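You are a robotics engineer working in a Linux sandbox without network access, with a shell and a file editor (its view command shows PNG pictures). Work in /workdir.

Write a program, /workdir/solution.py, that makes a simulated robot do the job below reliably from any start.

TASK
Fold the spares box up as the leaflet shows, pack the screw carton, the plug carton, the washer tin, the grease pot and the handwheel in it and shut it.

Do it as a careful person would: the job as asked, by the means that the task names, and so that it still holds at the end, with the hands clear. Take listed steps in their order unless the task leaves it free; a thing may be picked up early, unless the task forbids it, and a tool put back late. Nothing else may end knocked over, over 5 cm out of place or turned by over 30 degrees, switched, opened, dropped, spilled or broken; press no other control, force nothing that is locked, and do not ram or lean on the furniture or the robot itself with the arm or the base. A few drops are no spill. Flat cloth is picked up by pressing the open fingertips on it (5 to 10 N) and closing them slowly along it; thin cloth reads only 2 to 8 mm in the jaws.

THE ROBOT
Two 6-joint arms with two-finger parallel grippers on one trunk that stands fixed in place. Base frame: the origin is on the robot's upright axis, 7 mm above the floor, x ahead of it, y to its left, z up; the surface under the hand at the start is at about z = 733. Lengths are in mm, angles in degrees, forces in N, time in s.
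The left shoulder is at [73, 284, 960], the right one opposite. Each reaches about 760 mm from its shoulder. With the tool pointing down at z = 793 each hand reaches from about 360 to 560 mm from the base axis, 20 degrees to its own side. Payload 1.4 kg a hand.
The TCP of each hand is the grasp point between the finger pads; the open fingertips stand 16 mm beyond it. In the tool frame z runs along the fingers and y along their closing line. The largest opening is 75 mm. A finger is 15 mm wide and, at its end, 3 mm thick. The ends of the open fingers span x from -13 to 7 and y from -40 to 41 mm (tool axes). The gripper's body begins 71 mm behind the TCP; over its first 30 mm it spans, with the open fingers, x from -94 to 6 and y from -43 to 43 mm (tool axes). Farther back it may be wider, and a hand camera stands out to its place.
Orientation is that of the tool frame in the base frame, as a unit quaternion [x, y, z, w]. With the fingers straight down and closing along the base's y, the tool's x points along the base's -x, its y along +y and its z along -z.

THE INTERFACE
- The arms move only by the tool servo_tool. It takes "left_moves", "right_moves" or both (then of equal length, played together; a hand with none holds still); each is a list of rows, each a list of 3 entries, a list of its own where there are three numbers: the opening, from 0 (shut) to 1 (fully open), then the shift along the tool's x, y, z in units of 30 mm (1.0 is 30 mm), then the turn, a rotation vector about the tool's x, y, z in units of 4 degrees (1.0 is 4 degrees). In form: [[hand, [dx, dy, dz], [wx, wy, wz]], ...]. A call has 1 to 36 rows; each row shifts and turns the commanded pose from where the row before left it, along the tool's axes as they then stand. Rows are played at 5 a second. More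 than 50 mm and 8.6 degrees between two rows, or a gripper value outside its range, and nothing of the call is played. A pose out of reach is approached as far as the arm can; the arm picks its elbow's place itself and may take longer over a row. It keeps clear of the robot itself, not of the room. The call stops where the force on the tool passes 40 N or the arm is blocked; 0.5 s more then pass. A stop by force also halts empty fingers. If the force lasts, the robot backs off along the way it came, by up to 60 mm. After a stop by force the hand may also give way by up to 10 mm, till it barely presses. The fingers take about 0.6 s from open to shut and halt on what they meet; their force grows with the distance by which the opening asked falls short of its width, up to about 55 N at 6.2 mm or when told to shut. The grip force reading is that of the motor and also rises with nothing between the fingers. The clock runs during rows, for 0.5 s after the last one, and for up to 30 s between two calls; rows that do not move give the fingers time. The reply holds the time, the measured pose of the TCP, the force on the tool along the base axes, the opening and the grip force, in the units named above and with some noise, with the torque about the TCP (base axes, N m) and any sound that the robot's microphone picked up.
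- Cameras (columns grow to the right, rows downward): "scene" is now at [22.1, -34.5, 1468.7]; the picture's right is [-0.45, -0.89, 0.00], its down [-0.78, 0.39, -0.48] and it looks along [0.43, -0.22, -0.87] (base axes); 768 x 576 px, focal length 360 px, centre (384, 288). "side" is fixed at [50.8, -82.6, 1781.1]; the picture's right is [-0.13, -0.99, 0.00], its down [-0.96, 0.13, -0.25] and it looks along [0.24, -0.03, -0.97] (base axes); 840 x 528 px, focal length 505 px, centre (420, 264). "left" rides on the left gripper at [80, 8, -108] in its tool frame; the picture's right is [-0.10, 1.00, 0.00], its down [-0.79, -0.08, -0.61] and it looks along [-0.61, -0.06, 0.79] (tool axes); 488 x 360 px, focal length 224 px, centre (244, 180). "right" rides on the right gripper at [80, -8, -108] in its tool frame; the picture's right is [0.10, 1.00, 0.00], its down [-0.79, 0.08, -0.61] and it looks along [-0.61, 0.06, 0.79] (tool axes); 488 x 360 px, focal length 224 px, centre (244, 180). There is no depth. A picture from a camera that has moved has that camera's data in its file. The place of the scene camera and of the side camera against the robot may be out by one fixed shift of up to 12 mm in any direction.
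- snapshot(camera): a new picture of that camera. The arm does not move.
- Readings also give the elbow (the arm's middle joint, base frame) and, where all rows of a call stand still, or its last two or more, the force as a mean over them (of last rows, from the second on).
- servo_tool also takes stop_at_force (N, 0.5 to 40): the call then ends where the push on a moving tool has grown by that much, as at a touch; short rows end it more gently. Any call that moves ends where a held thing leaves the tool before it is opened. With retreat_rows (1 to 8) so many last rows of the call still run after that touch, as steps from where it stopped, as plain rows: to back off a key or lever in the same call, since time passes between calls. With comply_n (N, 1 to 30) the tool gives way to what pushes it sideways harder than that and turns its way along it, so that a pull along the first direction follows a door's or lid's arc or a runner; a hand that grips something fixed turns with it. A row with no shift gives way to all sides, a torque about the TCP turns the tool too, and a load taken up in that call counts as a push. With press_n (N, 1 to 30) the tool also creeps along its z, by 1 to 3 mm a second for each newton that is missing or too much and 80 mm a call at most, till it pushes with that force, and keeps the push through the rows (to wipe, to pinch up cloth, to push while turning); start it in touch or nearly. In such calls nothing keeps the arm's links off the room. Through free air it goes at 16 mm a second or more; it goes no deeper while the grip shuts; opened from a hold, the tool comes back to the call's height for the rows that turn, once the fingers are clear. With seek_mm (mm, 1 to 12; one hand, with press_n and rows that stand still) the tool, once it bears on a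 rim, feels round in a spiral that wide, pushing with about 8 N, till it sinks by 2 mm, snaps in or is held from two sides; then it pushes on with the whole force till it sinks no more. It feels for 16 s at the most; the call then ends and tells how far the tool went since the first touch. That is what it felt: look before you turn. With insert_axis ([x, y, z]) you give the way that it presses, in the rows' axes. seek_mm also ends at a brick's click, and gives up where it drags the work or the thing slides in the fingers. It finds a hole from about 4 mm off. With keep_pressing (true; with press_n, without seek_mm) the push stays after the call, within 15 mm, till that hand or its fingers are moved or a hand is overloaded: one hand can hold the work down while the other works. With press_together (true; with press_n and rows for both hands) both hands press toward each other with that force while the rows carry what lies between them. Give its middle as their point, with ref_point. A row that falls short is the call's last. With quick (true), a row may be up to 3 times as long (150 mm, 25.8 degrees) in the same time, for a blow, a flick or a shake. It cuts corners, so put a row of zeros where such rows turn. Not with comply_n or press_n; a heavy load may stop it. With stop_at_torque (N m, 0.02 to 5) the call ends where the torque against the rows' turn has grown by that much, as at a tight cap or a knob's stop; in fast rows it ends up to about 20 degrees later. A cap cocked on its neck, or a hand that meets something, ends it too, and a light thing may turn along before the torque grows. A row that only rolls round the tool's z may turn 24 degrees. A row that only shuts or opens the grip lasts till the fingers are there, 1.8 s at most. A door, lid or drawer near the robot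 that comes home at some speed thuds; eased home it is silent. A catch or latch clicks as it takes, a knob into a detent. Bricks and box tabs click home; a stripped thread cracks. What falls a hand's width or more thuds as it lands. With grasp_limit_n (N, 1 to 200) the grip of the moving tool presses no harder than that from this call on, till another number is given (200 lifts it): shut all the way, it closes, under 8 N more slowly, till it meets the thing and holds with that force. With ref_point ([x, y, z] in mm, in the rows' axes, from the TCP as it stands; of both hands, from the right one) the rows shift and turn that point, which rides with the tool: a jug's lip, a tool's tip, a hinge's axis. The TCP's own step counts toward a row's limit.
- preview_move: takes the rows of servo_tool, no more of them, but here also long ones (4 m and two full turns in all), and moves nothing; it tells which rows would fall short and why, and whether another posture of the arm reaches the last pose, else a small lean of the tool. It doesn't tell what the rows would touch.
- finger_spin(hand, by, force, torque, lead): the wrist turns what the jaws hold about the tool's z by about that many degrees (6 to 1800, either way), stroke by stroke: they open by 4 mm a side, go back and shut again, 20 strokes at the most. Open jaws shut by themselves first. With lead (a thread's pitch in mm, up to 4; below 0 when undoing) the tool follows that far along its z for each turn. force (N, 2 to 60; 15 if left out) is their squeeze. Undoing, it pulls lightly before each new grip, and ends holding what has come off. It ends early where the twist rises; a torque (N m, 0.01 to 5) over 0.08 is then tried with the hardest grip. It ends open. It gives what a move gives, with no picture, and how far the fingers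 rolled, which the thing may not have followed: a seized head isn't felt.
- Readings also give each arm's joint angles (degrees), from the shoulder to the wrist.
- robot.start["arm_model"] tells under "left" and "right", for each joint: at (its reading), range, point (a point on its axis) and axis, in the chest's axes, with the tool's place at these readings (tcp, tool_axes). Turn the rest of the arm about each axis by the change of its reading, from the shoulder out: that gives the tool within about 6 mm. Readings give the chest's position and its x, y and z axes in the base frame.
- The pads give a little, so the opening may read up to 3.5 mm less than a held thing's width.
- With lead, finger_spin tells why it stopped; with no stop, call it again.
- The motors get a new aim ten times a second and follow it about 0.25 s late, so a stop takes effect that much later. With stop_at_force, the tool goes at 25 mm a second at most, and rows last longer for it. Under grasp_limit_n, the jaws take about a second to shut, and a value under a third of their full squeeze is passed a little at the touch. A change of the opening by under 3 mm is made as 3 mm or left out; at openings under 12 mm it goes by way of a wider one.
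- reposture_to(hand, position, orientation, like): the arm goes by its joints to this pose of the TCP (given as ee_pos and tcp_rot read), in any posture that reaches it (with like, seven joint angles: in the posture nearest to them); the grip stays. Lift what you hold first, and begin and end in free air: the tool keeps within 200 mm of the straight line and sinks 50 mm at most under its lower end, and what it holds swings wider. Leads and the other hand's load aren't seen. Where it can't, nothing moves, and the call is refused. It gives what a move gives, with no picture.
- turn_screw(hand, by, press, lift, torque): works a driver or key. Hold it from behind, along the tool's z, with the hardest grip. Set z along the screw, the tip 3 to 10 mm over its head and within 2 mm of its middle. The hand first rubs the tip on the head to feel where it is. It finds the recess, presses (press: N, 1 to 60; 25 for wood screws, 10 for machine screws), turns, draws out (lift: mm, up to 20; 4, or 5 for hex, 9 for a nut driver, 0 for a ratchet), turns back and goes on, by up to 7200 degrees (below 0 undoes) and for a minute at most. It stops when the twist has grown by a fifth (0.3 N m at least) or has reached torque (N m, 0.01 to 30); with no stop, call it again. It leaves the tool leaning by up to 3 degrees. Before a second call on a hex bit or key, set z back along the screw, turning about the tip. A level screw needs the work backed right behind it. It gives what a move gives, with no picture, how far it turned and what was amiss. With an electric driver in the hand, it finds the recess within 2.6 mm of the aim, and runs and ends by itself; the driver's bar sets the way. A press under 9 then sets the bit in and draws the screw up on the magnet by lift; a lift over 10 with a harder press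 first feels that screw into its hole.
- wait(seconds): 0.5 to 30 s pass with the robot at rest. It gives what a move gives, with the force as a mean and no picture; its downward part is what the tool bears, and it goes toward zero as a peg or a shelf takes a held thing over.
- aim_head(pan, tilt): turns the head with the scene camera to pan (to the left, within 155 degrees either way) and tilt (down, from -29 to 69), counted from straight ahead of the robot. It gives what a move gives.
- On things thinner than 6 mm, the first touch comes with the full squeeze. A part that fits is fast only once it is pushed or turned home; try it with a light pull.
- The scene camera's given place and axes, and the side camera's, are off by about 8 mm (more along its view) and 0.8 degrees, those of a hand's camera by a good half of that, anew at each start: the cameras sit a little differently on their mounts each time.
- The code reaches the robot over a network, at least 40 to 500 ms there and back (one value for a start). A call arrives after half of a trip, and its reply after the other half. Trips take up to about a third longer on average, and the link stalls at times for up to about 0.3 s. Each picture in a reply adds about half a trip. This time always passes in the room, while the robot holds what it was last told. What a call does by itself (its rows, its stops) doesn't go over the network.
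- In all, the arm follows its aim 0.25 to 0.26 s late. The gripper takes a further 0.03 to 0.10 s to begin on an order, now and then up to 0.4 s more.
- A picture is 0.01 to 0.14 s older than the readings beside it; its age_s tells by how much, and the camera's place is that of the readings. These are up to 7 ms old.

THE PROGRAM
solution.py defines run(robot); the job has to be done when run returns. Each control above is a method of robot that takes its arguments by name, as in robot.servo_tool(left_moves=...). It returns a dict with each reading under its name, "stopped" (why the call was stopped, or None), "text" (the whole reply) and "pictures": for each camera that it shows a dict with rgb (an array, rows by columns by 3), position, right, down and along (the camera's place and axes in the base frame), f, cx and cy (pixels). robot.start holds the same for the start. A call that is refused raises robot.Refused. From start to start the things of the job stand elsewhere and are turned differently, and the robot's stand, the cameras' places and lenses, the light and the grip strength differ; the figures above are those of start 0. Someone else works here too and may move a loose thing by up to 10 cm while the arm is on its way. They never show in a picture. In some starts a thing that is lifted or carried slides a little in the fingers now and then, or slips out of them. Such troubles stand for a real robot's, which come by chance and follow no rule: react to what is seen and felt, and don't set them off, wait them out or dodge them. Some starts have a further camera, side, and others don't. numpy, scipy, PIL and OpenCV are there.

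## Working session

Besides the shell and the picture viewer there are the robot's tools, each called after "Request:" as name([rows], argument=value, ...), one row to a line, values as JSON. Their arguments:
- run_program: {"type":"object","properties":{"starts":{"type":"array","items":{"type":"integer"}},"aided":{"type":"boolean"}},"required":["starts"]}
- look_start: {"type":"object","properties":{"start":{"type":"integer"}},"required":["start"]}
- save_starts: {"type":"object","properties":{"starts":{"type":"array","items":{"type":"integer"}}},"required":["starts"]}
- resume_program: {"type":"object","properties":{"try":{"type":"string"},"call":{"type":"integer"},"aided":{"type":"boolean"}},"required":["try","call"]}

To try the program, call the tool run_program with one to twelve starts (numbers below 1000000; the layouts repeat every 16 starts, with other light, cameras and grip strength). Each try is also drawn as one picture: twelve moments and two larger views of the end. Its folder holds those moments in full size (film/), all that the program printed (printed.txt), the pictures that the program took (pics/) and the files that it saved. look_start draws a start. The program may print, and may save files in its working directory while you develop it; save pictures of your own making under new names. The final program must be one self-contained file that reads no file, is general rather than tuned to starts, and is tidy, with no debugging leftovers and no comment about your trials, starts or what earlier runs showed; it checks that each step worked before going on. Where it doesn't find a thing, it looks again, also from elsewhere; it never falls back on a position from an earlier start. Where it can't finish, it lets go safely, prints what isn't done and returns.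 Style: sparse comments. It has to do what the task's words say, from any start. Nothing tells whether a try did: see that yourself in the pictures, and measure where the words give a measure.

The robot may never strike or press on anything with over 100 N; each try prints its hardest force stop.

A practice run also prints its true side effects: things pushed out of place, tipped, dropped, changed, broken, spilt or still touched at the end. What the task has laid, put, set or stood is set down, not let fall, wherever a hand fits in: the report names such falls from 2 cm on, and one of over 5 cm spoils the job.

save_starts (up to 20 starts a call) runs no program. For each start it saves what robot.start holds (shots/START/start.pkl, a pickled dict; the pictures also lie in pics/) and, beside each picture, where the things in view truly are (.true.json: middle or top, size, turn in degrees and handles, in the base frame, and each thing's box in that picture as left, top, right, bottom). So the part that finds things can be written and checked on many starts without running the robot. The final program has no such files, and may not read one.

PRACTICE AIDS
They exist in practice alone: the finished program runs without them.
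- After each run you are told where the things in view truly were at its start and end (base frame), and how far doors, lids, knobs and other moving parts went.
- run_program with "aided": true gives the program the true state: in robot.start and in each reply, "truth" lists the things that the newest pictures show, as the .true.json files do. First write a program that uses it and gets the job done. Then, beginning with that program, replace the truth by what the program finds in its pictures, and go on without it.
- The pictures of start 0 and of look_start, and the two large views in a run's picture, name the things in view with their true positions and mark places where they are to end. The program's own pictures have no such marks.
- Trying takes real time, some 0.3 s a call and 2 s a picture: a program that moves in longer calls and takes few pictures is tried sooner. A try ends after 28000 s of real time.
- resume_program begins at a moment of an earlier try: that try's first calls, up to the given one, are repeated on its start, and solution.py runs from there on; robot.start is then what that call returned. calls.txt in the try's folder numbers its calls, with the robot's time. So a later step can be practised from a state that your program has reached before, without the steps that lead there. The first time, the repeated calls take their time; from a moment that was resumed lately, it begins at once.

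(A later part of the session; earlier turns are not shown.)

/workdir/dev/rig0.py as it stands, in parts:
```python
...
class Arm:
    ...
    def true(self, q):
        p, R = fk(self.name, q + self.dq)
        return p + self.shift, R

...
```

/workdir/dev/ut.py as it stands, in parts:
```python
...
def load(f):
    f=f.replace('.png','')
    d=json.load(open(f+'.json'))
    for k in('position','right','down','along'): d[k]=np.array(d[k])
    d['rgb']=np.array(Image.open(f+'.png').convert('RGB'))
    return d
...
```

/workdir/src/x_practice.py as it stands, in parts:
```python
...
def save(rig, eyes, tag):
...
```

```bash
cd /workdir/src; cat x_practice.py x7b.py x7c.py x9.py
```

```text
np.set_printoptions(precision=1, suppress=True, linewidth=200)
import pickle, os


class Spy:
    """Passes calls on, keeps the truth and the numbers of the calls."""
    def __init__(s, robot): s.robot, s.start, s.Refused, s.n, s.T, s.fresh, s.last = robot, robot.start, robot.Refused, 0, {}, {}, None
    def __getattr__(s, name):
        def call(**k):
            s.n += 1; s.last = r = getattr(s.robot, name)(**k)
            if name == 'snapshot':
                for t in r.get('truth', []): k = t['name'].replace('spares box ', ''); s.T[k] = t; s.fresh[k] = s.n
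            if r.get('stopped'): print(f'[{s.n} STOP {r["stopped"][:110]}]', end=' ')
            for line in r['text'].split('\n'):
                if 'sound' in line.lower() or 'heard' in line.lower(): print(f'[{s.n} {line[:90]}]', end=' ')
            return r
        return call


def save(rig, eyes, tag):
    S = dict(arms=rig.arms, box=rig.box, bench=rig.bench, walls=rig.walls), {k: (s.foot, s.yaw) for k, s in rig.spares.items()}, dict(tracker=eyes.tracker, casts=eyes.casts, mounts=eyes.mounts)
    def flat(o):
        if isinstance(o, dict): return {k: flat(v) for k, v in o.items()}
        if isinstance(o, (Arm, Box, Tracker, Build)): return {'__c': type(o).__name__, **flat(vars(o))}
        return o
    pickle.dump([flat(x) for x in S], open(f'{tag}.pkl', 'wb')); print(f'<{tag}@{rig.robot.n}>')


def begin(robot, state=None):
    if 't' not in robot.start: robot.start = robot.wait(seconds=0.5)
    rig = Rig(Spy(robot)); eyes = rig.eyes = Eyes(rig)
    if state:
        def un(o):
            if not isinstance(o, dict): return o
            d = {k: un(v) for k, v in o.items()}
            if '__c' not in d: return d
            c = globals()[d.pop('__c')]; x = c.__new__(c); vars(x).update(d); return x
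        import base64, zlib
        a, s, e = map(un, pickle.loads(zlib.decompress(base64.b85decode(state)))); vars(rig).update(a); vars(eyes).update(e)
        for k, sp in spares().items():
            if k in s: sp.foot, sp.yaw = s[k]; rig.spares[k] = sp
        if robot.start['t'] > 1:
            for h, a in rig.arms.items():
                q = a.q; a.read(robot.start)
                if np.abs(a.q - q).max() > 1:
                    print('RESYNC', h, a.q - q); a.rebase(); p, R = frames(h, a.q)[2:]
                    a.read(rig.robot.reposture_to(hand=h, position=list(p), orientation=list(Rot.from_matrix(R).as_quat())))
    else:
        eyes.survey()
        for h in HANDS: eyes.calibrate(h)
        eyes.look_round(); save(rig, eyes, 'cal')
    return rig, eyes


def short(k): return ''.join(w[0] for w in k.split())


def peek(rig, *names, cams=('left', 'right', 'scene')):
    n = rig.robot.n
    for c in cams:
        rig.robot.snapshot(camera=c)
        if names and all(rig.robot.fresh.get(k, 0) > n for k in names): break
    return [rig.robot.T[k]['now'] if rig.robot.fresh.get(k, 0) > n else None for k in names]


def adopt(rig):
    rig.box = rig.box.folded({k: t['now'] for k, t in rig.robot.T.items() if 'now' in t and k in PANELS})


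def show(rig, tag=''):
    T, b = rig.robot.T, rig.box; t = T.get('spares box')
    print('SHOW', tag, t and (t['centre'][:2], t['yaw'], t['tilt']), b.centre, round(b.yaw, 1), ' '.join(f"{short(k)}={T[k]['now']:.0f}/{a:.0f}" for k, a in b.angles.items() if k in T and max(abs(T[k]['now']), abs(a)) > 1.5))


def say(rig, hand, step, tag=''):
    a = rig.arms[hand]; b = rig.box; p, R = a.pose(at=step.at)
    print(tag, hand[0], 'at', (b.axes.T @ (p - b.centre)).round(), 'err', (b.axes.T @ (p - step.p)).round(), 'F', (b.axes.T @ a.force).round(), end=' ')


def run(robot):
    import traceback
    rig, eyes = begin(robot, STATE)
    try:
        main(rig, eyes)
    except Exception as e:
        save(rig, eyes, 'err')
        print('\nERR', repr(e), [f'{f.name}:{f.lineno}' for f in traceback.extract_tb(e.__traceback__)][1:])


DATA = []


def true_gauge(eyes, name, hand):
    rig = eyes.rig; eyes.tracker.doubt(6, 3, {k: 1 for k in list(PANELS)[1:]})
    views = [eyes.view(c) for c in ('scene', OTHER[hand], hand)]; adopt(rig); true = rig.box.angles
    n = [eyes.fit(v) for v in views]
    if n[0] == 0 or n[2] == 0: print('fit', n, end=' ')
    DATA.append((name, true, vars(rig.box), [(v.camera, v.picture, v.cast, vars(eyes.tracker.lens(v))) for v in views], {h: (a.build.angles(a.q), a.opening) for h, a in rig.arms.items()}))
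    pickle.dump(DATA, open('gauge.pkl', 'wb'))
    return rig.box.angles[name]


Eyes.gauge = true_gauge


def brief(rig, h, name, step):
    """angle, (radius, along, angle) of the finger, force on the card (radial, along, tangential)"""
    th, = peek(rig, name, cams=(h, OTHER[h], 'scene')); o, A = rig.box.crease(name); a = rig.arms[h]; d = A.T @ (a.pose(at=step.at)[0] - o)
    t = rig.robot.T['spares box']['tilt']; f = (A @ rot(Y, -(th or 0))).T @ -a.force
    print(th and round(th), f'r{np.hypot(d[0], d[2]):.0f} y{d[1]:.0f} a{np.degrees(np.arctan2(d[2], d[0])):.0f} F{f[0]:.0f},{f[1]:.0f},{f[2]:.0f} H{np.linalg.norm(rig.arms[OTHER[h]].force):.0f}' + (f' tilt{t}' if t else ''), end=' | '); return th


def goto(rig, gap, u, dy):
    m, B, h = rig.bench[0]; c = B @ (m @ B[:, 0] + h[0] - 271 - gap, u, rig.box.centre[2]); yaw = bearing(B[:, 0]) + dy
    for _ in range(3):
        if np.linalg.norm(c - rig.box.centre) < 12 and abs(yaw - rig.box.yaw) < 4: break
        (carry if max(rig.box.angles.values()) > 70 else drag)(rig, c, yaw); rig.eyes.tracker.doubt(15, 8)
        for hand in HANDS: rig.park(hand)
        print('drag', rig.eyes.track('scene'), (rig.box.centre - c)[:2].round(), round(rig.box.yaw - yaw), end=' ')


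def tracing(*names):
    global TRACE
    def TRACE(rig, h, hinge, step, off, more):
        if not names: return
        th = peek(rig, *names, cams=(h, OTHER[h], 'scene')); aim = hinge.polar(step.p)[0]; f = (hinge.axes @ rot(Y, -aim)).T @ -rig.arms[h].force
        print(f'\n{aim:.0f}:', *[t and round(t) for t in th], 'off%.0f,%.0f,%.0f' % tuple(off), f'm{more[2]:.1f}', 'F%.0f,%.0f,%.0f' % tuple(f), end='')


def slide(rig, x, y, yaw):
    c = np.array([x, y, rig.box.centre[2]])
    for _ in range(3):
        if np.linalg.norm(c - rig.box.centre) < 12 and abs(yaw - rig.box.yaw) < 4: break
        carry(rig, c, yaw); rig.eyes.tracker.doubt(15, 8)
        for hand in HANDS: rig.park(hand)
        print('drag', rig.eyes.track('scene'), (rig.box.centre - c)[:2].round(), round(rig.box.yaw - yaw), end=' ')




def roll_step(box, way, wall, top):
    hinge, inner = Hinge(box, "front wall", way), Hinge(box.folded({"front wall": wall, "wall top": min(top * 0.8, 90)}), "inner wall", way)
    total, angle = wall + top, top - min(top * 0.8, 90)
    if total < 100:
        p = inner.point(angle, 44.6) - 19 * Z + 6.3 * hinge.out(0)
    else:
        p = inner.point(angle, np.interp(top,(90,120,150),(27,31,28))) + np.interp(total, (170, 190), (2.7, 0)) * hinge.out(0)
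    width = min(55, (hinge.origin - p) @ hinge.out(0) + np.interp(top, (115, 135), (16, 1))) if top > 95 else 55
    push = np.interp(total, (120, 180, 240, 270), (0, 5, 5, 3)) * -Z - 2 * hinge.out(0)
    return hinge.step(p, np.interp(top, (40, 90, 130, 175), (0, -8, -8, 0)), width, -1, push=push, speed=35)


def edge_steps(hinge, span, force, lean, roll, end):
    edge = hinge.step(hinge.point(0, span), roll, 55, speed=30)
    beside = edge.but(p=edge.p + 9 * hinge.out(0))
    steps = [beside.but(p=beside.p + 35 * Z), beside, beside.but(push=-5 * Z, hold=1), edge.but(push=-(lean + 1) * hinge.out(0) - 3 * Z, hold=2)]
    for angle in np.linspace(0, end, 2 + int(end / 6))[1:]:
        push = force * min(angle / 14, 1) * hinge.out(angle + 90) - lean * hinge.out(angle) * np.interp(angle, (20, 45), (1, 0.4))
        steps.append(hinge.step(hinge.point(angle, span), roll, 55, push=push, speed=25))
    return steps


def square(rig, name, goal):
    options = []
    for way in product((-50, 0, 50), (1, -1), range(-30, 31, 15)):
        hinge = Hinge(rig.box, name, way)
        a, b = (hinge.step(hinge.point(angle, 20) + hinge.out(angle + 90) * CARD / 2, roll, 0, speed=35) for angle, roll in ((rig.box.angles[name], rig.box.angles[name]-90), (goal, goal-90)))
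        steps = [a.but(p=a.p + 60 * Z, width=36), a.but(width=36), a.but(hold=5), b.but(push=-2 * Z, hold=2), b.but(width=36, hold=3), b.but(p=b.p + 60 * Z, width=36)]
        options += [Option(hand, steps, abs(way[2]) / 6 + abs(way[0]) / 30) for hand in HANDS]
    best = rig.choose(options, (name,))
    rig.park(OTHER[best.hand]); rig.travel(best.hand, best.steps[0]); rig.move(best.hand, best.steps[1:], 15)
    rig.eyes.gauge(name, best.hand); show(rig)


def raise_steps(box, way):
    hinge, top = Hinge(box, "front wall", way), Hinge(box.folded({"front wall": 93}), "wall top", way)
    steps = edge_steps(hinge, 100.5, 2.8, 5, -20, 60)
    steps += [hinge.step(hinge.point(a, r), -20, 55, push=4 * hinge.out(a + 90), speed=35) for a, r in ((68, 92), (76, 84), (84, 82), (92, 82), (99, 82))]
    return steps, [hinge.step(top.point(a, 32), -15, 55, push=7 * top.out(a + 90), speed=35) for a in (20, 35, 50, 65)], top


def hoist(rig):
    name='front wall'; box=rig.box; options=[]; N=('front wall','wall top','inner wall'); eyes=rig.eyes
    for way in product((-20,0,20), (1, -1), range(-30, 31, 10)):
        steps, more, _ = raise_steps(box, way)
        options += [Option(hand, steps[:4]+steps[-6::5]+more[-1:], abs(way[2]) / 6 + abs(way[0]) / 40, way) for hand in HANDS]
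    work,hold,m=rig.pair(rig.rate(options, ALL_CARD, box), holds(rig, box, list(product((-55,-25,0,25,55),(0,25,50))), 19))
    print(work.hand,work.way,m,box.axes.T @ (hold.steps[1].p - box.centre)); h=work.hand
    with holding(rig,work,hold):
        eyes.tracker.doubt(3, 1); eyes.track("scene", h)
        hinge=Hinge(rig.box,name,work.way); hinge.name=name; tracing()
        steps, more, top = raise_steps(rig.box, work.way); top.name='wall top'
        first=edge_steps(hinge,100.5,2.5,7.5,-20,8); low=first[3].but(p=first[3].p+5*Z,push=-4*hinge.out(0),speed=15,hold=0)
        rig.move(h,first); print(peek(rig,*N)); rig.move(h,[low,low.but(p=low.p+9*hinge.out(0),push=0*Z)]); print(peek(rig,*N))
        rig.move(h,steps[1:4]); print(peek(rig,*N))
        bend(rig,h,hinge,steps[4:],4,back=False); bend(rig,h,top,more,6,back=False)
        p,R=rig.arms[h].pose(at=TIP); rig.move(h,[steps[-1].but(push=0*Z),steps[-5].but(push=0*Z),steps[-7].but(push=0*Z)])
        eyes.gauge(name,h); show(rig)
    save(rig,eyes,'hoist')


def main(rig, eyes):
    square(rig,'left side',76); square(rig,'right side',76); tracing('left front ear','left side'); turn_in(rig,'left front ear',160); goto(rig,60,-180,10); tracing('right front ear','right side'); turn_in(rig,'right front ear',160)
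    if min(rig.box.angles[h+' front ear'] for h in HANDS)<70: return
    goto(rig,40,-205,10)
    save(rig,eyes,'ears')
    front(rig,eyes)


def front(rig, eyes):
    hoist(rig)
    if rig.box.angles['front wall']<10: return
    name='front wall'; box=rig.box; options=[]; N=('front wall','wall top','inner wall')
    for way in product((-20,0,20), (1, -1), range(-30, 31, 10)):
        steps = [roll_step(box,way,*a) for a in ((25,0),(90,90),(90,175))]; steps[0].p+=40*Z; steps[0].push=0*Z
        options += [Option(hand, steps, abs(way[2]) / 6 + abs(way[0]) / 40, way) for hand in HANDS]
    work,hold,m=rig.pair(rig.rate(options, ALL_CARD, box.folded({k:90 for k in N})), holds(rig, box, list(product((-55,-25,0,25,55),(0,25,50))), 19, 5 * box.crease(name)[1][:, 0]))
    print(work.hand,work.way,m,box.axes.T @ (hold.steps[1].p - box.centre)); h=work.hand
    with holding(rig,work,hold):
        eyes.tracker.doubt(3, 1); eyes.track("scene", h)
        hinge=Hinge(rig.box,name,work.way); a0,t0=rig.box.angles[name],rig.box.angles[N[1]]+rig.box.angles[N[2]]
        path=[*zip(np.linspace(a0,90,6),np.linspace(t0,t0+15,6)),*((90,t) for t in np.arange(180,t0+20,-13)[::-1])]
        s=roll_step(rig.box,work.way,a0,t0); s=s.but(p=s.p+10*hinge.out(0),push=0*Z)
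        rig.move(h,[s.but(p=s.p+30*Z),s]); more=np.zeros(3); arm=rig.arms[h]
        for wall,top in path:
            s=roll_step(rig.box,work.way,wall,top)
            for _ in range(3):
                d=s.but(push=s.push+more); rig.move(h,[d],50); off=s.p-arm.reached(d)
                print(f'\n{wall:.0f} {top:.0f}:',*[t and round(t) for t in peek(rig,*N,'left side','left front ear',cams=(h,OTHER[h],'scene'))],'off%.0f,%.0f'%tuple((off@hinge.axes)[::2]),'P%.0f,%.0f'%tuple((d.push@hinge.axes)[::2]),'F%.0f,%.0f'%tuple((-arm.force@hinge.axes)[::2]),end='')
                more=np.clip(more+off*(0.1,0.1,0.35),(-4,-4,-14),4)
                if np.linalg.norm(off)<6: break
            if abs(off[2])>14: return
        rig.move(h,[d.but(width=0,at=TIP,p=hinge.point(90,17)-4.8*hinge.out(0),hold=6)],50); print('\nshut',arm.opening,peek(rig,*N))
        rig.move(h,[d.but(width=70,at=TIP,p=hinge.point(90,17)-4.8*hinge.out(0),hold=4,push=0*Z)]); print(peek(rig,*N))
        p,R=arm.pose(at=TIP); rig.move(h,[Step(p+70*Z,R,70)])
        eyes.gauge(name,h); show(rig); 
    save(rig,eyes,'front')


def roll_step(box, way, wall, top):
    first = min(top * 0.9, 96)
    hinge, inner = Hinge(box, "front wall", way), Hinge(box.folded({"front wall": wall, "wall top": first}), "inner wall", way)
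    total, angle = wall + top, top - first
    if total < 100:
        p = inner.point(angle, 44.6) - 19 * Z + 6.3 * hinge.out(0)
    else:
        p = inner.point(angle, np.interp(top, (90, 120, 160), (27, 31, 37))) + np.interp(total, (170, 190), (2.7, 0)) * hinge.out(0)
    width = min(55, (hinge.origin - p) @ hinge.out(0) + np.interp(top, (115, 135, 160), (16, 5, 8))) if top > 95 else 55
    push = np.interp(total, (120, 180, 230, 250), (0, 5, 5, 3)) * -Z - 2 * hinge.out(0)
    return hinge.step(p, np.interp(top, (40, 90, 120, 160), (0, -8, -8, 14)), width, -1, push=push, speed=35)


def edge_steps(hinge, span, force, lean, roll, end):
    edge = hinge.step(hinge.point(0, span), roll, 55, speed=30)
    beside = edge.but(p=edge.p + 9 * hinge.out(0))
    steps = [beside.but(p=beside.p + 35 * Z), beside, beside.but(push=-5 * Z, hold=1), edge.but(push=-(lean + 1) * hinge.out(0) - 3 * Z, hold=2)]
    for angle in np.linspace(0, end, 2 + int(end / 6))[1:]:
        push = force * min(angle / 14, 1) * hinge.out(angle + 90) - lean * hinge.out(angle) * np.interp(angle, (20, 45), (1, 0.4))
        steps.append(hinge.step(hinge.point(angle, span), roll, 55, push=push, speed=25))
    return steps


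def square(rig, name, goal):
    options = []
    for way in product((-50, 0, 50), (1, -1), range(-30, 31, 15)):
        hinge = Hinge(rig.box, name, way)
        a, b = (hinge.step(hinge.point(angle, 20) + hinge.out(angle + 90) * CARD / 2, roll, 0, speed=35) for angle, roll in ((rig.box.angles[name], rig.box.angles[name]-90), (goal, goal-90)))
        steps = [a.but(p=a.p + 60 * Z, width=36), a.but(width=36), a.but(hold=5), b.but(push=-2 * Z, hold=2), b.but(width=36, hold=3), b.but(p=b.p + 60 * Z, width=36)]
        options += [Option(hand, steps, abs(way[2]) / 6 + abs(way[0]) / 30) for hand in HANDS]
    best = rig.choose(options, (name,))
    rig.park(OTHER[best.hand]); rig.travel(best.hand, best.steps[0]); rig.move(best.hand, best.steps[1:], 15)
    rig.eyes.gauge(name, best.hand); show(rig)


def raise_steps(box, way):
    hinge, top = Hinge(box, "front wall", way), Hinge(box.folded({"front wall": 93}), "wall top", way)
    steps = edge_steps(hinge, 100.5, 2.8, 5, -20, 60)
    steps += [hinge.step(hinge.point(a, r), -20, 55, push=4 * hinge.out(a + 90), speed=35) for a, r in ((68, 92), (76, 84), (84, 82), (92, 82), (99, 82))]
    return steps, [hinge.step(top.point(a, 32), -15, 55, push=7 * top.out(a + 90), speed=35) for a in (20, 35, 50, 65)], top


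def hoist(rig):
    name='front wall'; box=rig.box; options=[]; N=('front wall','wall top','inner wall'); eyes=rig.eyes
    for way in product((-20,0,20), (1, -1), range(-30, 31, 10)):
        steps, more, _ = raise_steps(box, way)
        options += [Option(hand, steps[:4]+steps[-6::5]+more[-1:], abs(way[2]) / 6 + abs(way[0]) / 40, way) for hand in HANDS]
    work,hold,m=rig.pair(rig.rate(options, ALL_CARD, box), holds(rig, box, list(product((-55,-25,0,25,55),(0,25,50))), 19))
    print(work.hand,work.way,m,box.axes.T @ (hold.steps[1].p - box.centre)); h=work.hand
    with holding(rig,work,hold):
        eyes.tracker.doubt(3, 1); eyes.track("scene", h)
        hinge=Hinge(rig.box,name,work.way); hinge.name=name; tracing()
        steps, more, top = raise_steps(rig.box, work.way); top.name='wall top'
        first=edge_steps(hinge,100.5,2.5,7.5,-20,8); low=first[3].but(p=first[3].p+5*Z,push=-4*hinge.out(0),speed=15,hold=0)
        rig.move(h,first); print(peek(rig,*N)); rig.move(h,[low,low.but(p=low.p+9*hinge.out(0),push=0*Z)]); print(peek(rig,*N))
        rig.move(h,steps[1:4]); print(peek(rig,*N))
        bend(rig,h,hinge,steps[4:],4,back=False); bend(rig,h,top,more,6,back=False)
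        p,R=rig.arms[h].pose(at=TIP); rig.move(h,[steps[-1].but(push=0*Z),steps[-5].but(push=0*Z),steps[-7].but(push=0*Z)])
        eyes.gauge(name,h); show(rig)
    save(rig,eyes,'hoist')


def main(rig, eyes):
    name='front wall'; box=rig.box; options=[]; N=('front wall','wall top','inner wall')
    for way in product((-20,0,20), (1, -1), range(-30, 31, 10)):
        steps = [roll_step(box,way,*a) for a in ((52,30),(90,90),(90,160))]; steps[0].p+=30*Z; steps[0].push=0*Z
        options += [Option(hand, steps, abs(way[2]) / 6 + abs(way[0]) / 40, way) for hand in HANDS]
    work,hold,m=rig.pair(rig.rate(options, ALL_CARD, box.folded({k:90 for k in N})), holds(rig, box, list(product((-55,-25,0,25,55),(0,25,50))), 19, 5 * box.crease(name)[1][:, 0]))
    print(work.hand,work.way,m,box.axes.T @ (hold.steps[1].p - box.centre)); h=work.hand
    with holding(rig,work,hold):
        eyes.tracker.doubt(3, 1); eyes.track("scene", h)
        hinge=Hinge(rig.box,name,work.way); a0,t0=rig.box.angles[name],rig.box.angles[N[1]]+rig.box.angles[N[2]]
        path=[*zip(np.linspace(a0,90,4),np.linspace(t0,t0+15,4)),*((90,t) for t in np.arange(160,t0+20,-13)[::-1])]
        s=roll_step(rig.box,work.way,a0,t0); s=s.but(p=s.p+12*hinge.out(0),push=0*Z)
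        rig.move(h,[s.but(p=s.p+30*Z),s]); more=np.zeros(3); arm=rig.arms[h]
        def tell(tag,d): print(tag,peek(rig,*N,cams=(h,OTHER[h],'scene')),arm.opening,((arm.pose(at=d.at)[0]-hinge.origin)@hinge.axes)[::2],'F%.0f,%.0f'%tuple((-arm.force@hinge.axes)[::2]),'H%.0f'%np.linalg.norm(rig.arms[OTHER[h]].force))
        for wall,top in path:
            s=roll_step(rig.box,work.way,wall,top)
            for _ in range(3):
                d=s.but(push=s.push+more); rig.move(h,[d],15); off=s.p-arm.reached(d)
                more=np.clip(more+off*(0.1,0.1,0.35),(-4,-4,-14),4)
                if np.linalg.norm(off)<6: break
            if top>130: tell(top,d)
        save(rig,eyes,'rolled')
        p=hinge.point(90,9)-7*hinge.out(0)
        for grip in (30,55):
            d=hinge.step(p,18,0,push=-5*Z,hold=6); rig.move(h,[d],grip); tell(grip,d)
        d=hinge.step(p,0,0,push=-5*Z,hold=3); rig.move(h,[d],grip); tell('level',d)
        d=d.but(width=70,hold=4,push=0*Z); rig.move(h,[d]); tell('open',d)
        p,R=arm.pose(at=TIP); rig.move(h,[Step(p+70*Z,R,70)])
        eyes.gauge(name,h); show(rig); 
    save(rig,eyes,'front')


def main(rig, eyes):
    N=('front wall','wall top','inner wall'); h='right'; arm=rig.arms[h]; hinge=Hinge(rig.box,N[0],(20,1,10))
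    def tell(tag,d): print(tag,peek(rig,*N,cams=(h,OTHER[h],'scene')),arm.opening,((arm.pose(at=d.at)[0]-hinge.origin)@hinge.axes)[::2],'F%.0f,%.0f'%tuple((-arm.force@hinge.axes)[::2]),'H%.0f'%np.linalg.norm(rig.arms[OTHER[h]].force))
    p=hinge.point(90,12)-7*hinge.out(0)
    d=hinge.step(p,18,0,push=-5*Z,hold=6); rig.move(h,[d],55); tell(55,d)
    for grip in (25,10,4):
        rig.move(h,[d],grip); tell(grip,d)
    d=d.but(width=40,hold=4,push=0*Z,p=p+10*Z); rig.move(h,[d]); tell('open',d)
    d=d.but(width=70); rig.move(h,[d]); tell('open',d)
    p,R=arm.pose(at=TIP); rig.move(h,[Step(p+70*Z,R,70)])
    eyes.gauge(N[0],h); show(rig); save(rig,eyes,'front')
```

```bash
cd /workdir/dev; cat gz.py t6.py P.py S.py dry.py ov.py; ls
```

```text
RIM_EDGE = np.cumsum(np.r_[0, (np.diff(RIM_PANEL) != 0) | (np.abs(np.diff(RIM_OUT, axis=0)).max(1) > 0.01)])


def borne_by(names):
    """These panels and all that hang on them."""
    names = set(names)
    for name, (parent, *_) in PANELS.items():
        if parent in names:
            names.add(name)
    return names


def hidden(box, place, points):
    out = np.zeros(len(points), bool)
    for middle, axes, half in box.blocks():
        eye, local = (place - middle) @ axes, (points - middle) @ axes
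        share = eye[2] / (eye[2] - local[:, 2:] + 1e-9)
        out |= (eye[2] * local[:, 2] < 0) & (np.abs(local[:, 2]) > 0.5) & (np.abs(eye + share * (local - eye)) < half).all(1)
    return out


def likeness(view, lens, clear, box, names):
    points, outs, faces = rim(box)
    own = np.isin(RIM_PANEL, [list(PANELS).index(name) for name in borne_by(names)])
    own[own] = ~hidden(box, lens.place, points[own] + outs[own])
    points, outs, faces, edges = points[own], outs[own], faces[own], RIM_EDGE[own]
    alongs, sights, score = np.cross(outs, faces), lens.place - points, 0
    for face in (faces, -faces):
        at, normals = lens.edges(points + face * CARD / 2, alongs, np.cross(alongs, unit(sights)))
        weight = np.minimum(np.linalg.norm(lens.pixels(points + face * CARD / 2 + 7 * alongs) - at, axis=1), 7) * sample(clear, at)
        weight *= ((face * sights).sum(1) > 0) | ((outs * sights).sum(1) > 0)
        sides = across(view.light, at, normals, (-1, 1))
        score += np.abs(np.bincount(edges, weight * np.tanh((sides[:, 1] - sides[:, 0]) / SAT), 1)).sum()
    at = lens.pixels(points)
    weight = np.minimum(np.linalg.norm(lens.pixels(points + 7 * alongs) - at, axis=1), 7) * sample(clear, at) * RIM_CUT[own] * ((outs * sights).sum(1) > 0)
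    return score, weight @ sample(view.flutes, at), (view.kind * clear)[view.cover(lens, box) > 0].sum()
from P import *
import glob
exec(open('gz.py').read()); SAT=0.3; FS=float(sys.argv[1])
out=[]
for f in sorted(glob.glob('../runs/*/gauge.pkl')):
  for i,(name,true,b,views,arms) in enumerate(pickle.load(open(f,'rb'))):
    box=Box(b['centre'],b['yaw'],true); A=np.arange(-30 if 'ear' in name else -2,112,2.); S=[]
    for cam,pic,cast,l in views:
        v=View(cam,pic,None,cast); lens=Lens(**l); v.light=np.log(v.rgb[...,0]+12); v.flutes=np.tanh(cv2.GaussianBlur(cv2.morphologyEx(v.light,cv2.MORPH_BLACKHAT,np.ones((7,7))),(0,0),1)/FS)
        clear=np.ones(v.card.shape,np.uint8)
        for h,(q,w) in arms.items():
            c,r=arm_balls(h,q[None],w); c=c[0]; d=(c-lens.place)@lens.axes[:,2]
            for px,dd,rr in zip(lens.pixels(c),d,r):
                if dd>1.5*rr+10: cv2.circle(clear,tuple(map(int,px)),int(lens.f*(rr+2)/dd),0,-1)
        clear[:2]=clear[-2:]=clear[:,:2]=clear[:,-2:]=0
        S.append([likeness(v,lens,clear,box.folded({name:a}),[name]) for a in A])
    out.append((f[8:11],i,name,true[name],A,np.array(S)))
pickle.dump(out,open(f'/tmp/g{sys.argv[1]}.pkl','wb'))
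import sys,pickle,time,os
sys.dont_write_bytecode=True
for _f in ('a_kin','b_box','c_rig','d_see','e_job','f_pack','g_lid'): exec(compile(open(f'/workdir/src/{_f}.py').read(),f'/workdir/src/{_f}.py','exec'))
np.set_printoptions(precision=1,suppress=True,linewidth=200)
from ut import truth
def scene(n):
    """rig for a layout, in the true frame"""
    class R: start=pickle.load(open(f'/workdir/shots/{n}/start.pkl','rb'))
    rig=Rig(R); T=truth(n); b=T['spares box']; z=b['foot_top_z'][0]; rig.box=Box([*b['centre'][:2],z],b['yaw'])
    v=View('scene',R.start['pictures']['scene']); rig.bench,rig.walls=find_room(v,v.lens(np.zeros(7)),z)
    m,A,h=rig.walls[2]; B=rig.bench[0][1]
    u=(np.array(T['leaflet']['centre'])@B)[1] if 'leaflet' in T else (rig.bench[0][0]@B)[1]-rig.bench[0][2][1]+570
    rig.walls[2]=(m+B[:,1]*(u-m@B[:,1]),A,h)
    for a in rig.arms.values(): a.doubt=0
    for k,s in spares().items():
        if k in T: s.foot,s.yaw=np.r_[T[k]['centre'][:2],z],T[k]['yaw']; rig.spares[k]=s
    rig.B=B; rig.byaw=bearing(B[:,0]); rig.wall=(rig.bench[0][0]@B)[0]+rig.bench[0][2][0]; rig.end=(rig.bench[0][0]@B)[1]-rig.bench[0][2][1]; rig.leaf=u-210
    return rig
import sys,pickle,numpy as np,os
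sys.path.insert(0,'/workdir'); sys.dont_write_bytecode=True
from solution import *
import solution
class _F:
    class Refused(Exception): pass
    start=pickle.load(open('/workdir/shots/0/start.pkl','rb'))
rig,eyes=begin(_F,STATE)
import sys,pickle,numpy as np,time,os
sys.path.insert(0,'/workdir'); sys.dont_write_bytecode=True; os.chdir('/tmp')
import solution as S
class Fake:
    class Refused(Exception): pass
    def __init__(s,n):
        s.start=pickle.load(open(f'/workdir/shots/{n}/start.pkl','rb')); s.r={k:v for k,v in s.start.items() if k!='arm_model'}; s.r['text']=''
    def put(s,h,q): p,R=S.frames(h,q)[2:]; s.r[h+'_ee_pos']=p;s.r[h+'_tcp_rot']=S.Rot.from_matrix(R).as_quat()
    def servo_tool(s,**k):
        for h in S.HANDS: s.put(h,s.rig.arms[h].aim)
        return s.r
    def __getattr__(s,n): return lambda **k:s.r
S.tracing=S.brief=S.say=S.show=S.save=S.adopt=lambda *a,**k:None
S.peek=lambda rig,*n,**k:[0]*len(n)
S.FLEX*=0
import collections; _i=S.Spy.__init__
def _n(s,r): _i(s,r); s.T=collections.defaultdict(lambda:dict(now=80,centre=[0,0,0],tilt=0))
S.Spy.__init__=_n
S.Eyes.track=lambda *a:50
def gauge(e,name,hand):
    a=e.rig.box.angles[name]; a=25 if a<10 and 'ear' not in name else 88; e.rig.box=e.rig.box.folded({name:a}); return a
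S.Eyes.gauge=gauge
t=time.time(); f=Fake(0); rig,eyes=S.begin(f,S.STATE); f.rig=rig
S.main(rig,eyes)
print('dry ok',round(time.time()-t))
from P import *
import glob
from PIL import Image
rows=[]
for k in sys.argv[1:]:
    r,i=k.split('.'); name,true,b,views,arms=pickle.load(open(glob.glob(f'../runs/{r}*/gauge.pkl')[0],'rb'))[int(i)][:5]; box=Box(b['centre'],b['yaw'],true); row=[]
    for cam,pic,cast,l in views[:3]:
        lens=Lens(**l); c=lens.pixels(box.outline(name).mean(0)); s=4 if cam=='scene' else 1.5; c=np.clip(c,0,2*lens.centre)
        M=np.array([[s,0,230-s*c[0]],[0,s,150-s*c[1]]]); im=cv2.warpAffine(np.uint8(np.clip(pic['rgb']*1.5,0,255)),M,(460,300),flags=cv2.INTER_CUBIC)
        for p in lens.pixels(rim(box)[0][RIM_PANEL==list(PANELS).index(name)]): cv2.circle(im,tuple(np.int32((M@[*p,1]).round()).tolist()),1,(0,255,255),-1)
        row.append(im)
    rows.append(np.hstack(row+[im*0]*(3-len(row))))
Image.fromarray(np.vstack(rows)).save('/workdir/v/a.png')
P.py
S.py
c12.txt
cal_fit.pkl
dry.py
e1.py
e_lift.py
g1.py
g2.py
g3.py
guard.pkl
guard2.pkl
gz.py
kin.py
lib0.py
mont.py
ov.py
rig0.py
show.sh
t1.py
t10.py
t2.py
t3.py
t4.py
t5.py
t6.py
t7.py
t8.py
t8b.py
t9.py
u1.pkl
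u1.py
u2.py
u3.py
u4.py
ut.py
v1.py
v2.py
v3.py
v4.py
vis0.py
w1.py
```

```bash
cd /workdir/src; cat x10.py x11.py x12.py x13.py; ls ../runs | tail -20; ls ../runs/085* ../runs/090*; ls ../v | head -40
```

```text
def main(rig, eyes):
    eyes.search('plug carton')
    pack(rig, 'plug carton')
    for h in HANDS: rig.park(h)
    eyes.gauge('lid', 'left'); show(rig)
    save(rig, eyes, 'packed')


def slide(rig, x, y, yaw):
    c = np.array([x, y, rig.box.centre[2]])
    for _ in range(3):
        if np.linalg.norm(c - rig.box.centre) < 12 and abs(yaw - rig.box.yaw) < 4: break
        carry(rig, c, yaw); rig.eyes.tracker.doubt(15, 8)
        for hand in HANDS: rig.park(hand)
        print('drag', rig.eyes.track('scene'), (rig.box.centre - c)[:2].round(), round(rig.box.yaw - yaw), end=' ')


def main(rig, eyes):
    LID = list(product((-50, 0, 50), (170, 225, 280)))
    turn_up(rig, 'right lid wing', 41.5, 7.1, 93, (50, 15, -20), LID)
    turn_up(rig, 'left lid wing', 41.5, 7.1, 93, (-50, -15, 20), LID); save(rig, eyes, 'wings')
    slide(rig, 535, -190, 48)
    turn_up(rig, 'lid flap', 42, 7.9, 80, (-60, -30, 0, 30, 60), list(product((-55, -25, 0, 25, 55), (245, 280)))); save(rig, eyes, 'flap')


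def main(rig, eyes):
    N = ('back wall', 'lid', 'lid flap', 'left lid wing', 'right lid wing')
    for h in HANDS: rig.park(h)
    eyes.tracker.doubt(15, 8); eyes.track('scene'); show(rig)
    slide(rig, 440, -120, 30)
    best, hold, m = rig.pair(rig.rate(pushes(rig.box, 122), ALL_CARD), rig.rate(clamps(rig.box, (-55, -30)), ALL_CARD, swung(rig.box, 118))); h = best.hand; print(h, best.merit, m)
    with holding(rig, best, hold):
        steps = push_steps(rig.box, best.way, 122, 8); rig.move(h, steps[:5])
        for s in steps[5:]: rig.move(h, [s]); print(peek(rig, *N))
        rig.move(h, [s.but(p=s.p + 80 * Z + 40 * rig.box.axes[:, 1])]); eyes.gauge('lid flap', h); show(rig)
    rig.park(hold.hand); save(rig, eyes, 'over')
    best = rig.choose(pushes(rig.box, 180), ALL_CARD, swung(rig.box, 0)); h = best.hand; print(h, best.merit); arm = rig.arms[h]
    steps = push_steps(rig.box, best.way, 180, 8)
    rig.travel(h, steps[0]); rig.move(h, steps[1:5])
    for s in steps[5:] + [steps[-1].but(push=-f * Z, hold=2) for f in (6, 14, 22, 0)]:
        rig.move(h, [s]); print(peek(rig, *N), ((s.p - arm.reached(s)) @ rig.box.axes).round())
    rig.move(h, [s.but(p=s.p + 120 * Z)]); print(peek(rig, *N)); eyes.gauge('lid flap', h); show(rig); save(rig, eyes, 'shut')


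def main(rig, eyes):
    N = ('back wall', 'lid', 'lid flap'); h = 'right'; way = (0, -1, -15); arm = rig.arms[h]; b = rig.box; hinge = Hinge(b, 'back wall', way)
    def go(*steps):
        rig.move(h, steps, 20); s = steps[-1]; print(peek(rig, *N), ((s.p - arm.reached(s)) @ b.axes).round(), end=' ')
    at = lambda y, z, **k: hinge.step(b.at(0, y, z), -10, 0, speed=20, **k)
    p = b.at(0, -17, 100); go(hinge.step(p, -28, 75), *[hinge.step(p, -28, w) for w in (55, 35, 15, 0)]); go(at(-35, 82)); go(at(-33, 72)); go(at(-33, 62)); go(at(-40, 56)); go(at(-44, 52)); go(at(-46, 49)); go(at(-48, 46)); go(at(-50, 42))
    go(at(-50, 45, push=-10 * Z - 3 * b.axes[:, 1], hold=3)); go(at(-52, 50)); go(at(-54, 56)); go(at(-54, 70))
    save(rig, eyes, 'shut')
071_start12
072_start12
073_start12
074_start12
075_start12
076_start12
077_start12
078_start12
079_start12
080_start12
081_start12
082_start12
083_start12
084_start12
085_start12
086_start12
087_start12
088_start12
089_start12
090_start12
../runs/085_start12:
calls.txt
film
film.png
gauge.pkl
near.pkl
pics
printed.txt
shut.pkl
solution.py

../runs/090_start12:
calls.txt
film
film.png
pics
printed.txt
shut.pkl
solution.py
a.png
b.png
m.png
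s12.png
s19.png
s26.png
s5.png
scene0.png
scene1.png
scene2.png
scene3.png
side0.png
top16.png
```

View /workdir/start0/pics/000_scene.png

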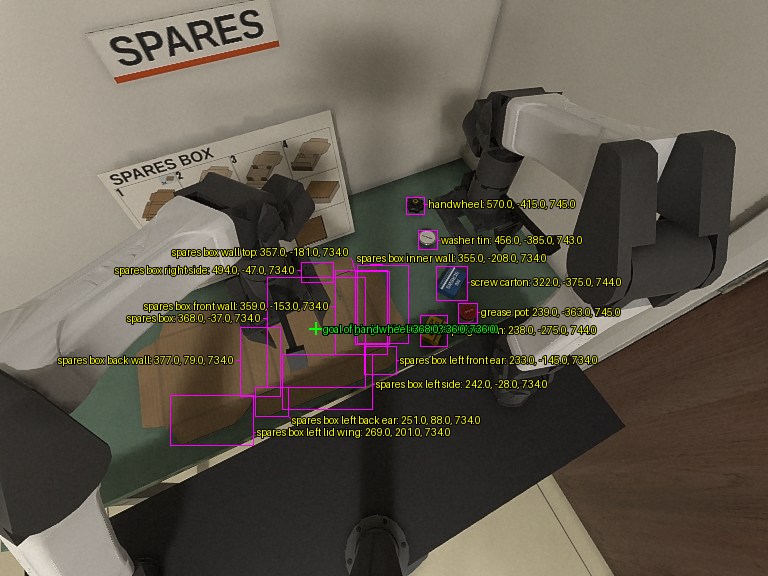

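```bash
cd /workdir; ls runs/002*/pics runs/003*/pics | head -60; cat runs/090*/printed.txt | head -20; python3 -c "
import json;d=json.load(open('shots/12/pics/000_scene.true.json'))
for t in (d if isinstance(d,list) else d.get('things',d)):
    if t['name'] in ('spares box','leaflet','spares box lid','spares box lid flap','spares box inner wall','spares box left lid wing','spares box left back ear','spares box back wall'): print(t)
"
```

```text
runs/002_start0/pics:
000_left.json
000_left.png
000_right.json
000_right.png
000_scene.json
000_scene.png
000_side.json
000_side.png
003_left.json
003_left.png
006_left.json
006_left.png
010_left.json
010_left.png
013_left.json
013_left.png
016_left.json
016_left.png
020_left.json
020_left.png
023_left.json
023_left.png
027_left.json
027_left.png
030_left.json
030_left.png
036_left.json
036_left.png
038_scene.json
038_scene.png
039_side.json
039_side.png

runs/003_start0/pics:
000_left.json
000_left.png
000_right.json
000_right.png
000_scene.json
000_scene.png
000_side.json
000_side.png
002_left.json
002_left.png
004_left.json
004_left.png
007_left.json
007_left.png
011_right.json
011_right.png
013_right.json
013_right.png
018_scene.json
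018_scene.png
019_side.json
019_side.png
021_scene.json
021_scene.png
022_side.json
[85.2, 74.0, 93.3] [ 0.  3. -3.] [86.2, 80.7, 93.3] [ 1. -3. -1.] [86.6, 84.1, 93.3] [-0.  0. -2.] [87.0, 87.9, 93.3] [-0. -0. -2.] [88.9, 89.1, 93.3] [-0. -3. -2.] [90.4, 89.1, 93.3] [ 0. -3. -2.] [90.5, 90.5, 93.3] [ 0. -3. -2.] [90.5, 91.7, 93.3] [ 0. -4. -2.] [90.5, 91.7, 93.3] [ 0. -6. -6.] [90.5, 91.7, 93.3] [ 0. -5. -2.] [90.5, 91.4, 93.3] [ 0. -6.  1.] [90.3, 88.2, 93.3] [-0. -5. -1.] [88.1, 85.3, 93.3] [-0. -5.  1.] <shut@26>
{'name': 'spares box', 'centre': [340.0, 34.0, 742.0], 'size': [203.0, 183.0, 3.0], 'yaw': 44.0, 'tilt': 0, 'foot_top_z': [741.0, 744.0], 'box': [326, 256, 429, 350]}
{'name': 'spares box back wall', 'centre': [259.0, 117.0, 742.0], 'moves': 'turns', 'axis': [0.72, 0.7, 0.0], 'pivot': [276.0, 99.0, 742.0], 'now': -0.0, 'shut_open': [90.0, 0.0], 'box': [311, 296, 378, 355]}
{'name': 'leaflet', 'centre': [459.0, 287.0, 888.0], 'size': [420.0, 121.0, 295.0], 'yaw': -51.0, 'tilt': 0, 'foot_top_z': [741.0, 1035.0], 'box': [185, 195, 319, 319]}
{'name': 'spares box left back ear', 'centre': [169.0, 29.0, 742.0], 'handles': [[161.0, 51.0, 742.0]], 'moves': 'turns', 'axis': [0.72, 0.7, 0.0], 'pivot': [188.0, 8.0, 742.0], 'now': 0.0, 'shut_open': [90.0, 0.0], 'box': [375, 350, 385, 355]}
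{'name': 'spares box lid', 'centre': [181.0, 196.0, 742.0], 'moves': 'turns', 'axis': [0.72, 0.7, 0.0], 'pivot': [242.0, 134.0, 742.0], 'now': 0.0, 'shut_open': [90.0, 0.0], 'box': [257, 309, 355, 355]}
```

```bash
cd /workdir; python3 -c "
from PIL import Image
import glob
fs=sorted(glob.glob('runs/002*/pics/0[0-3]*_left.png'))[1:]
W=Image.new('RGB',(488*3,360*3))
for i,f in enumerate(fs[:9]): W.paste(Image.open(f),(488*(i%3),360*(i//3)))
W.save('v/a.png')"
```

```text
(no output)
```

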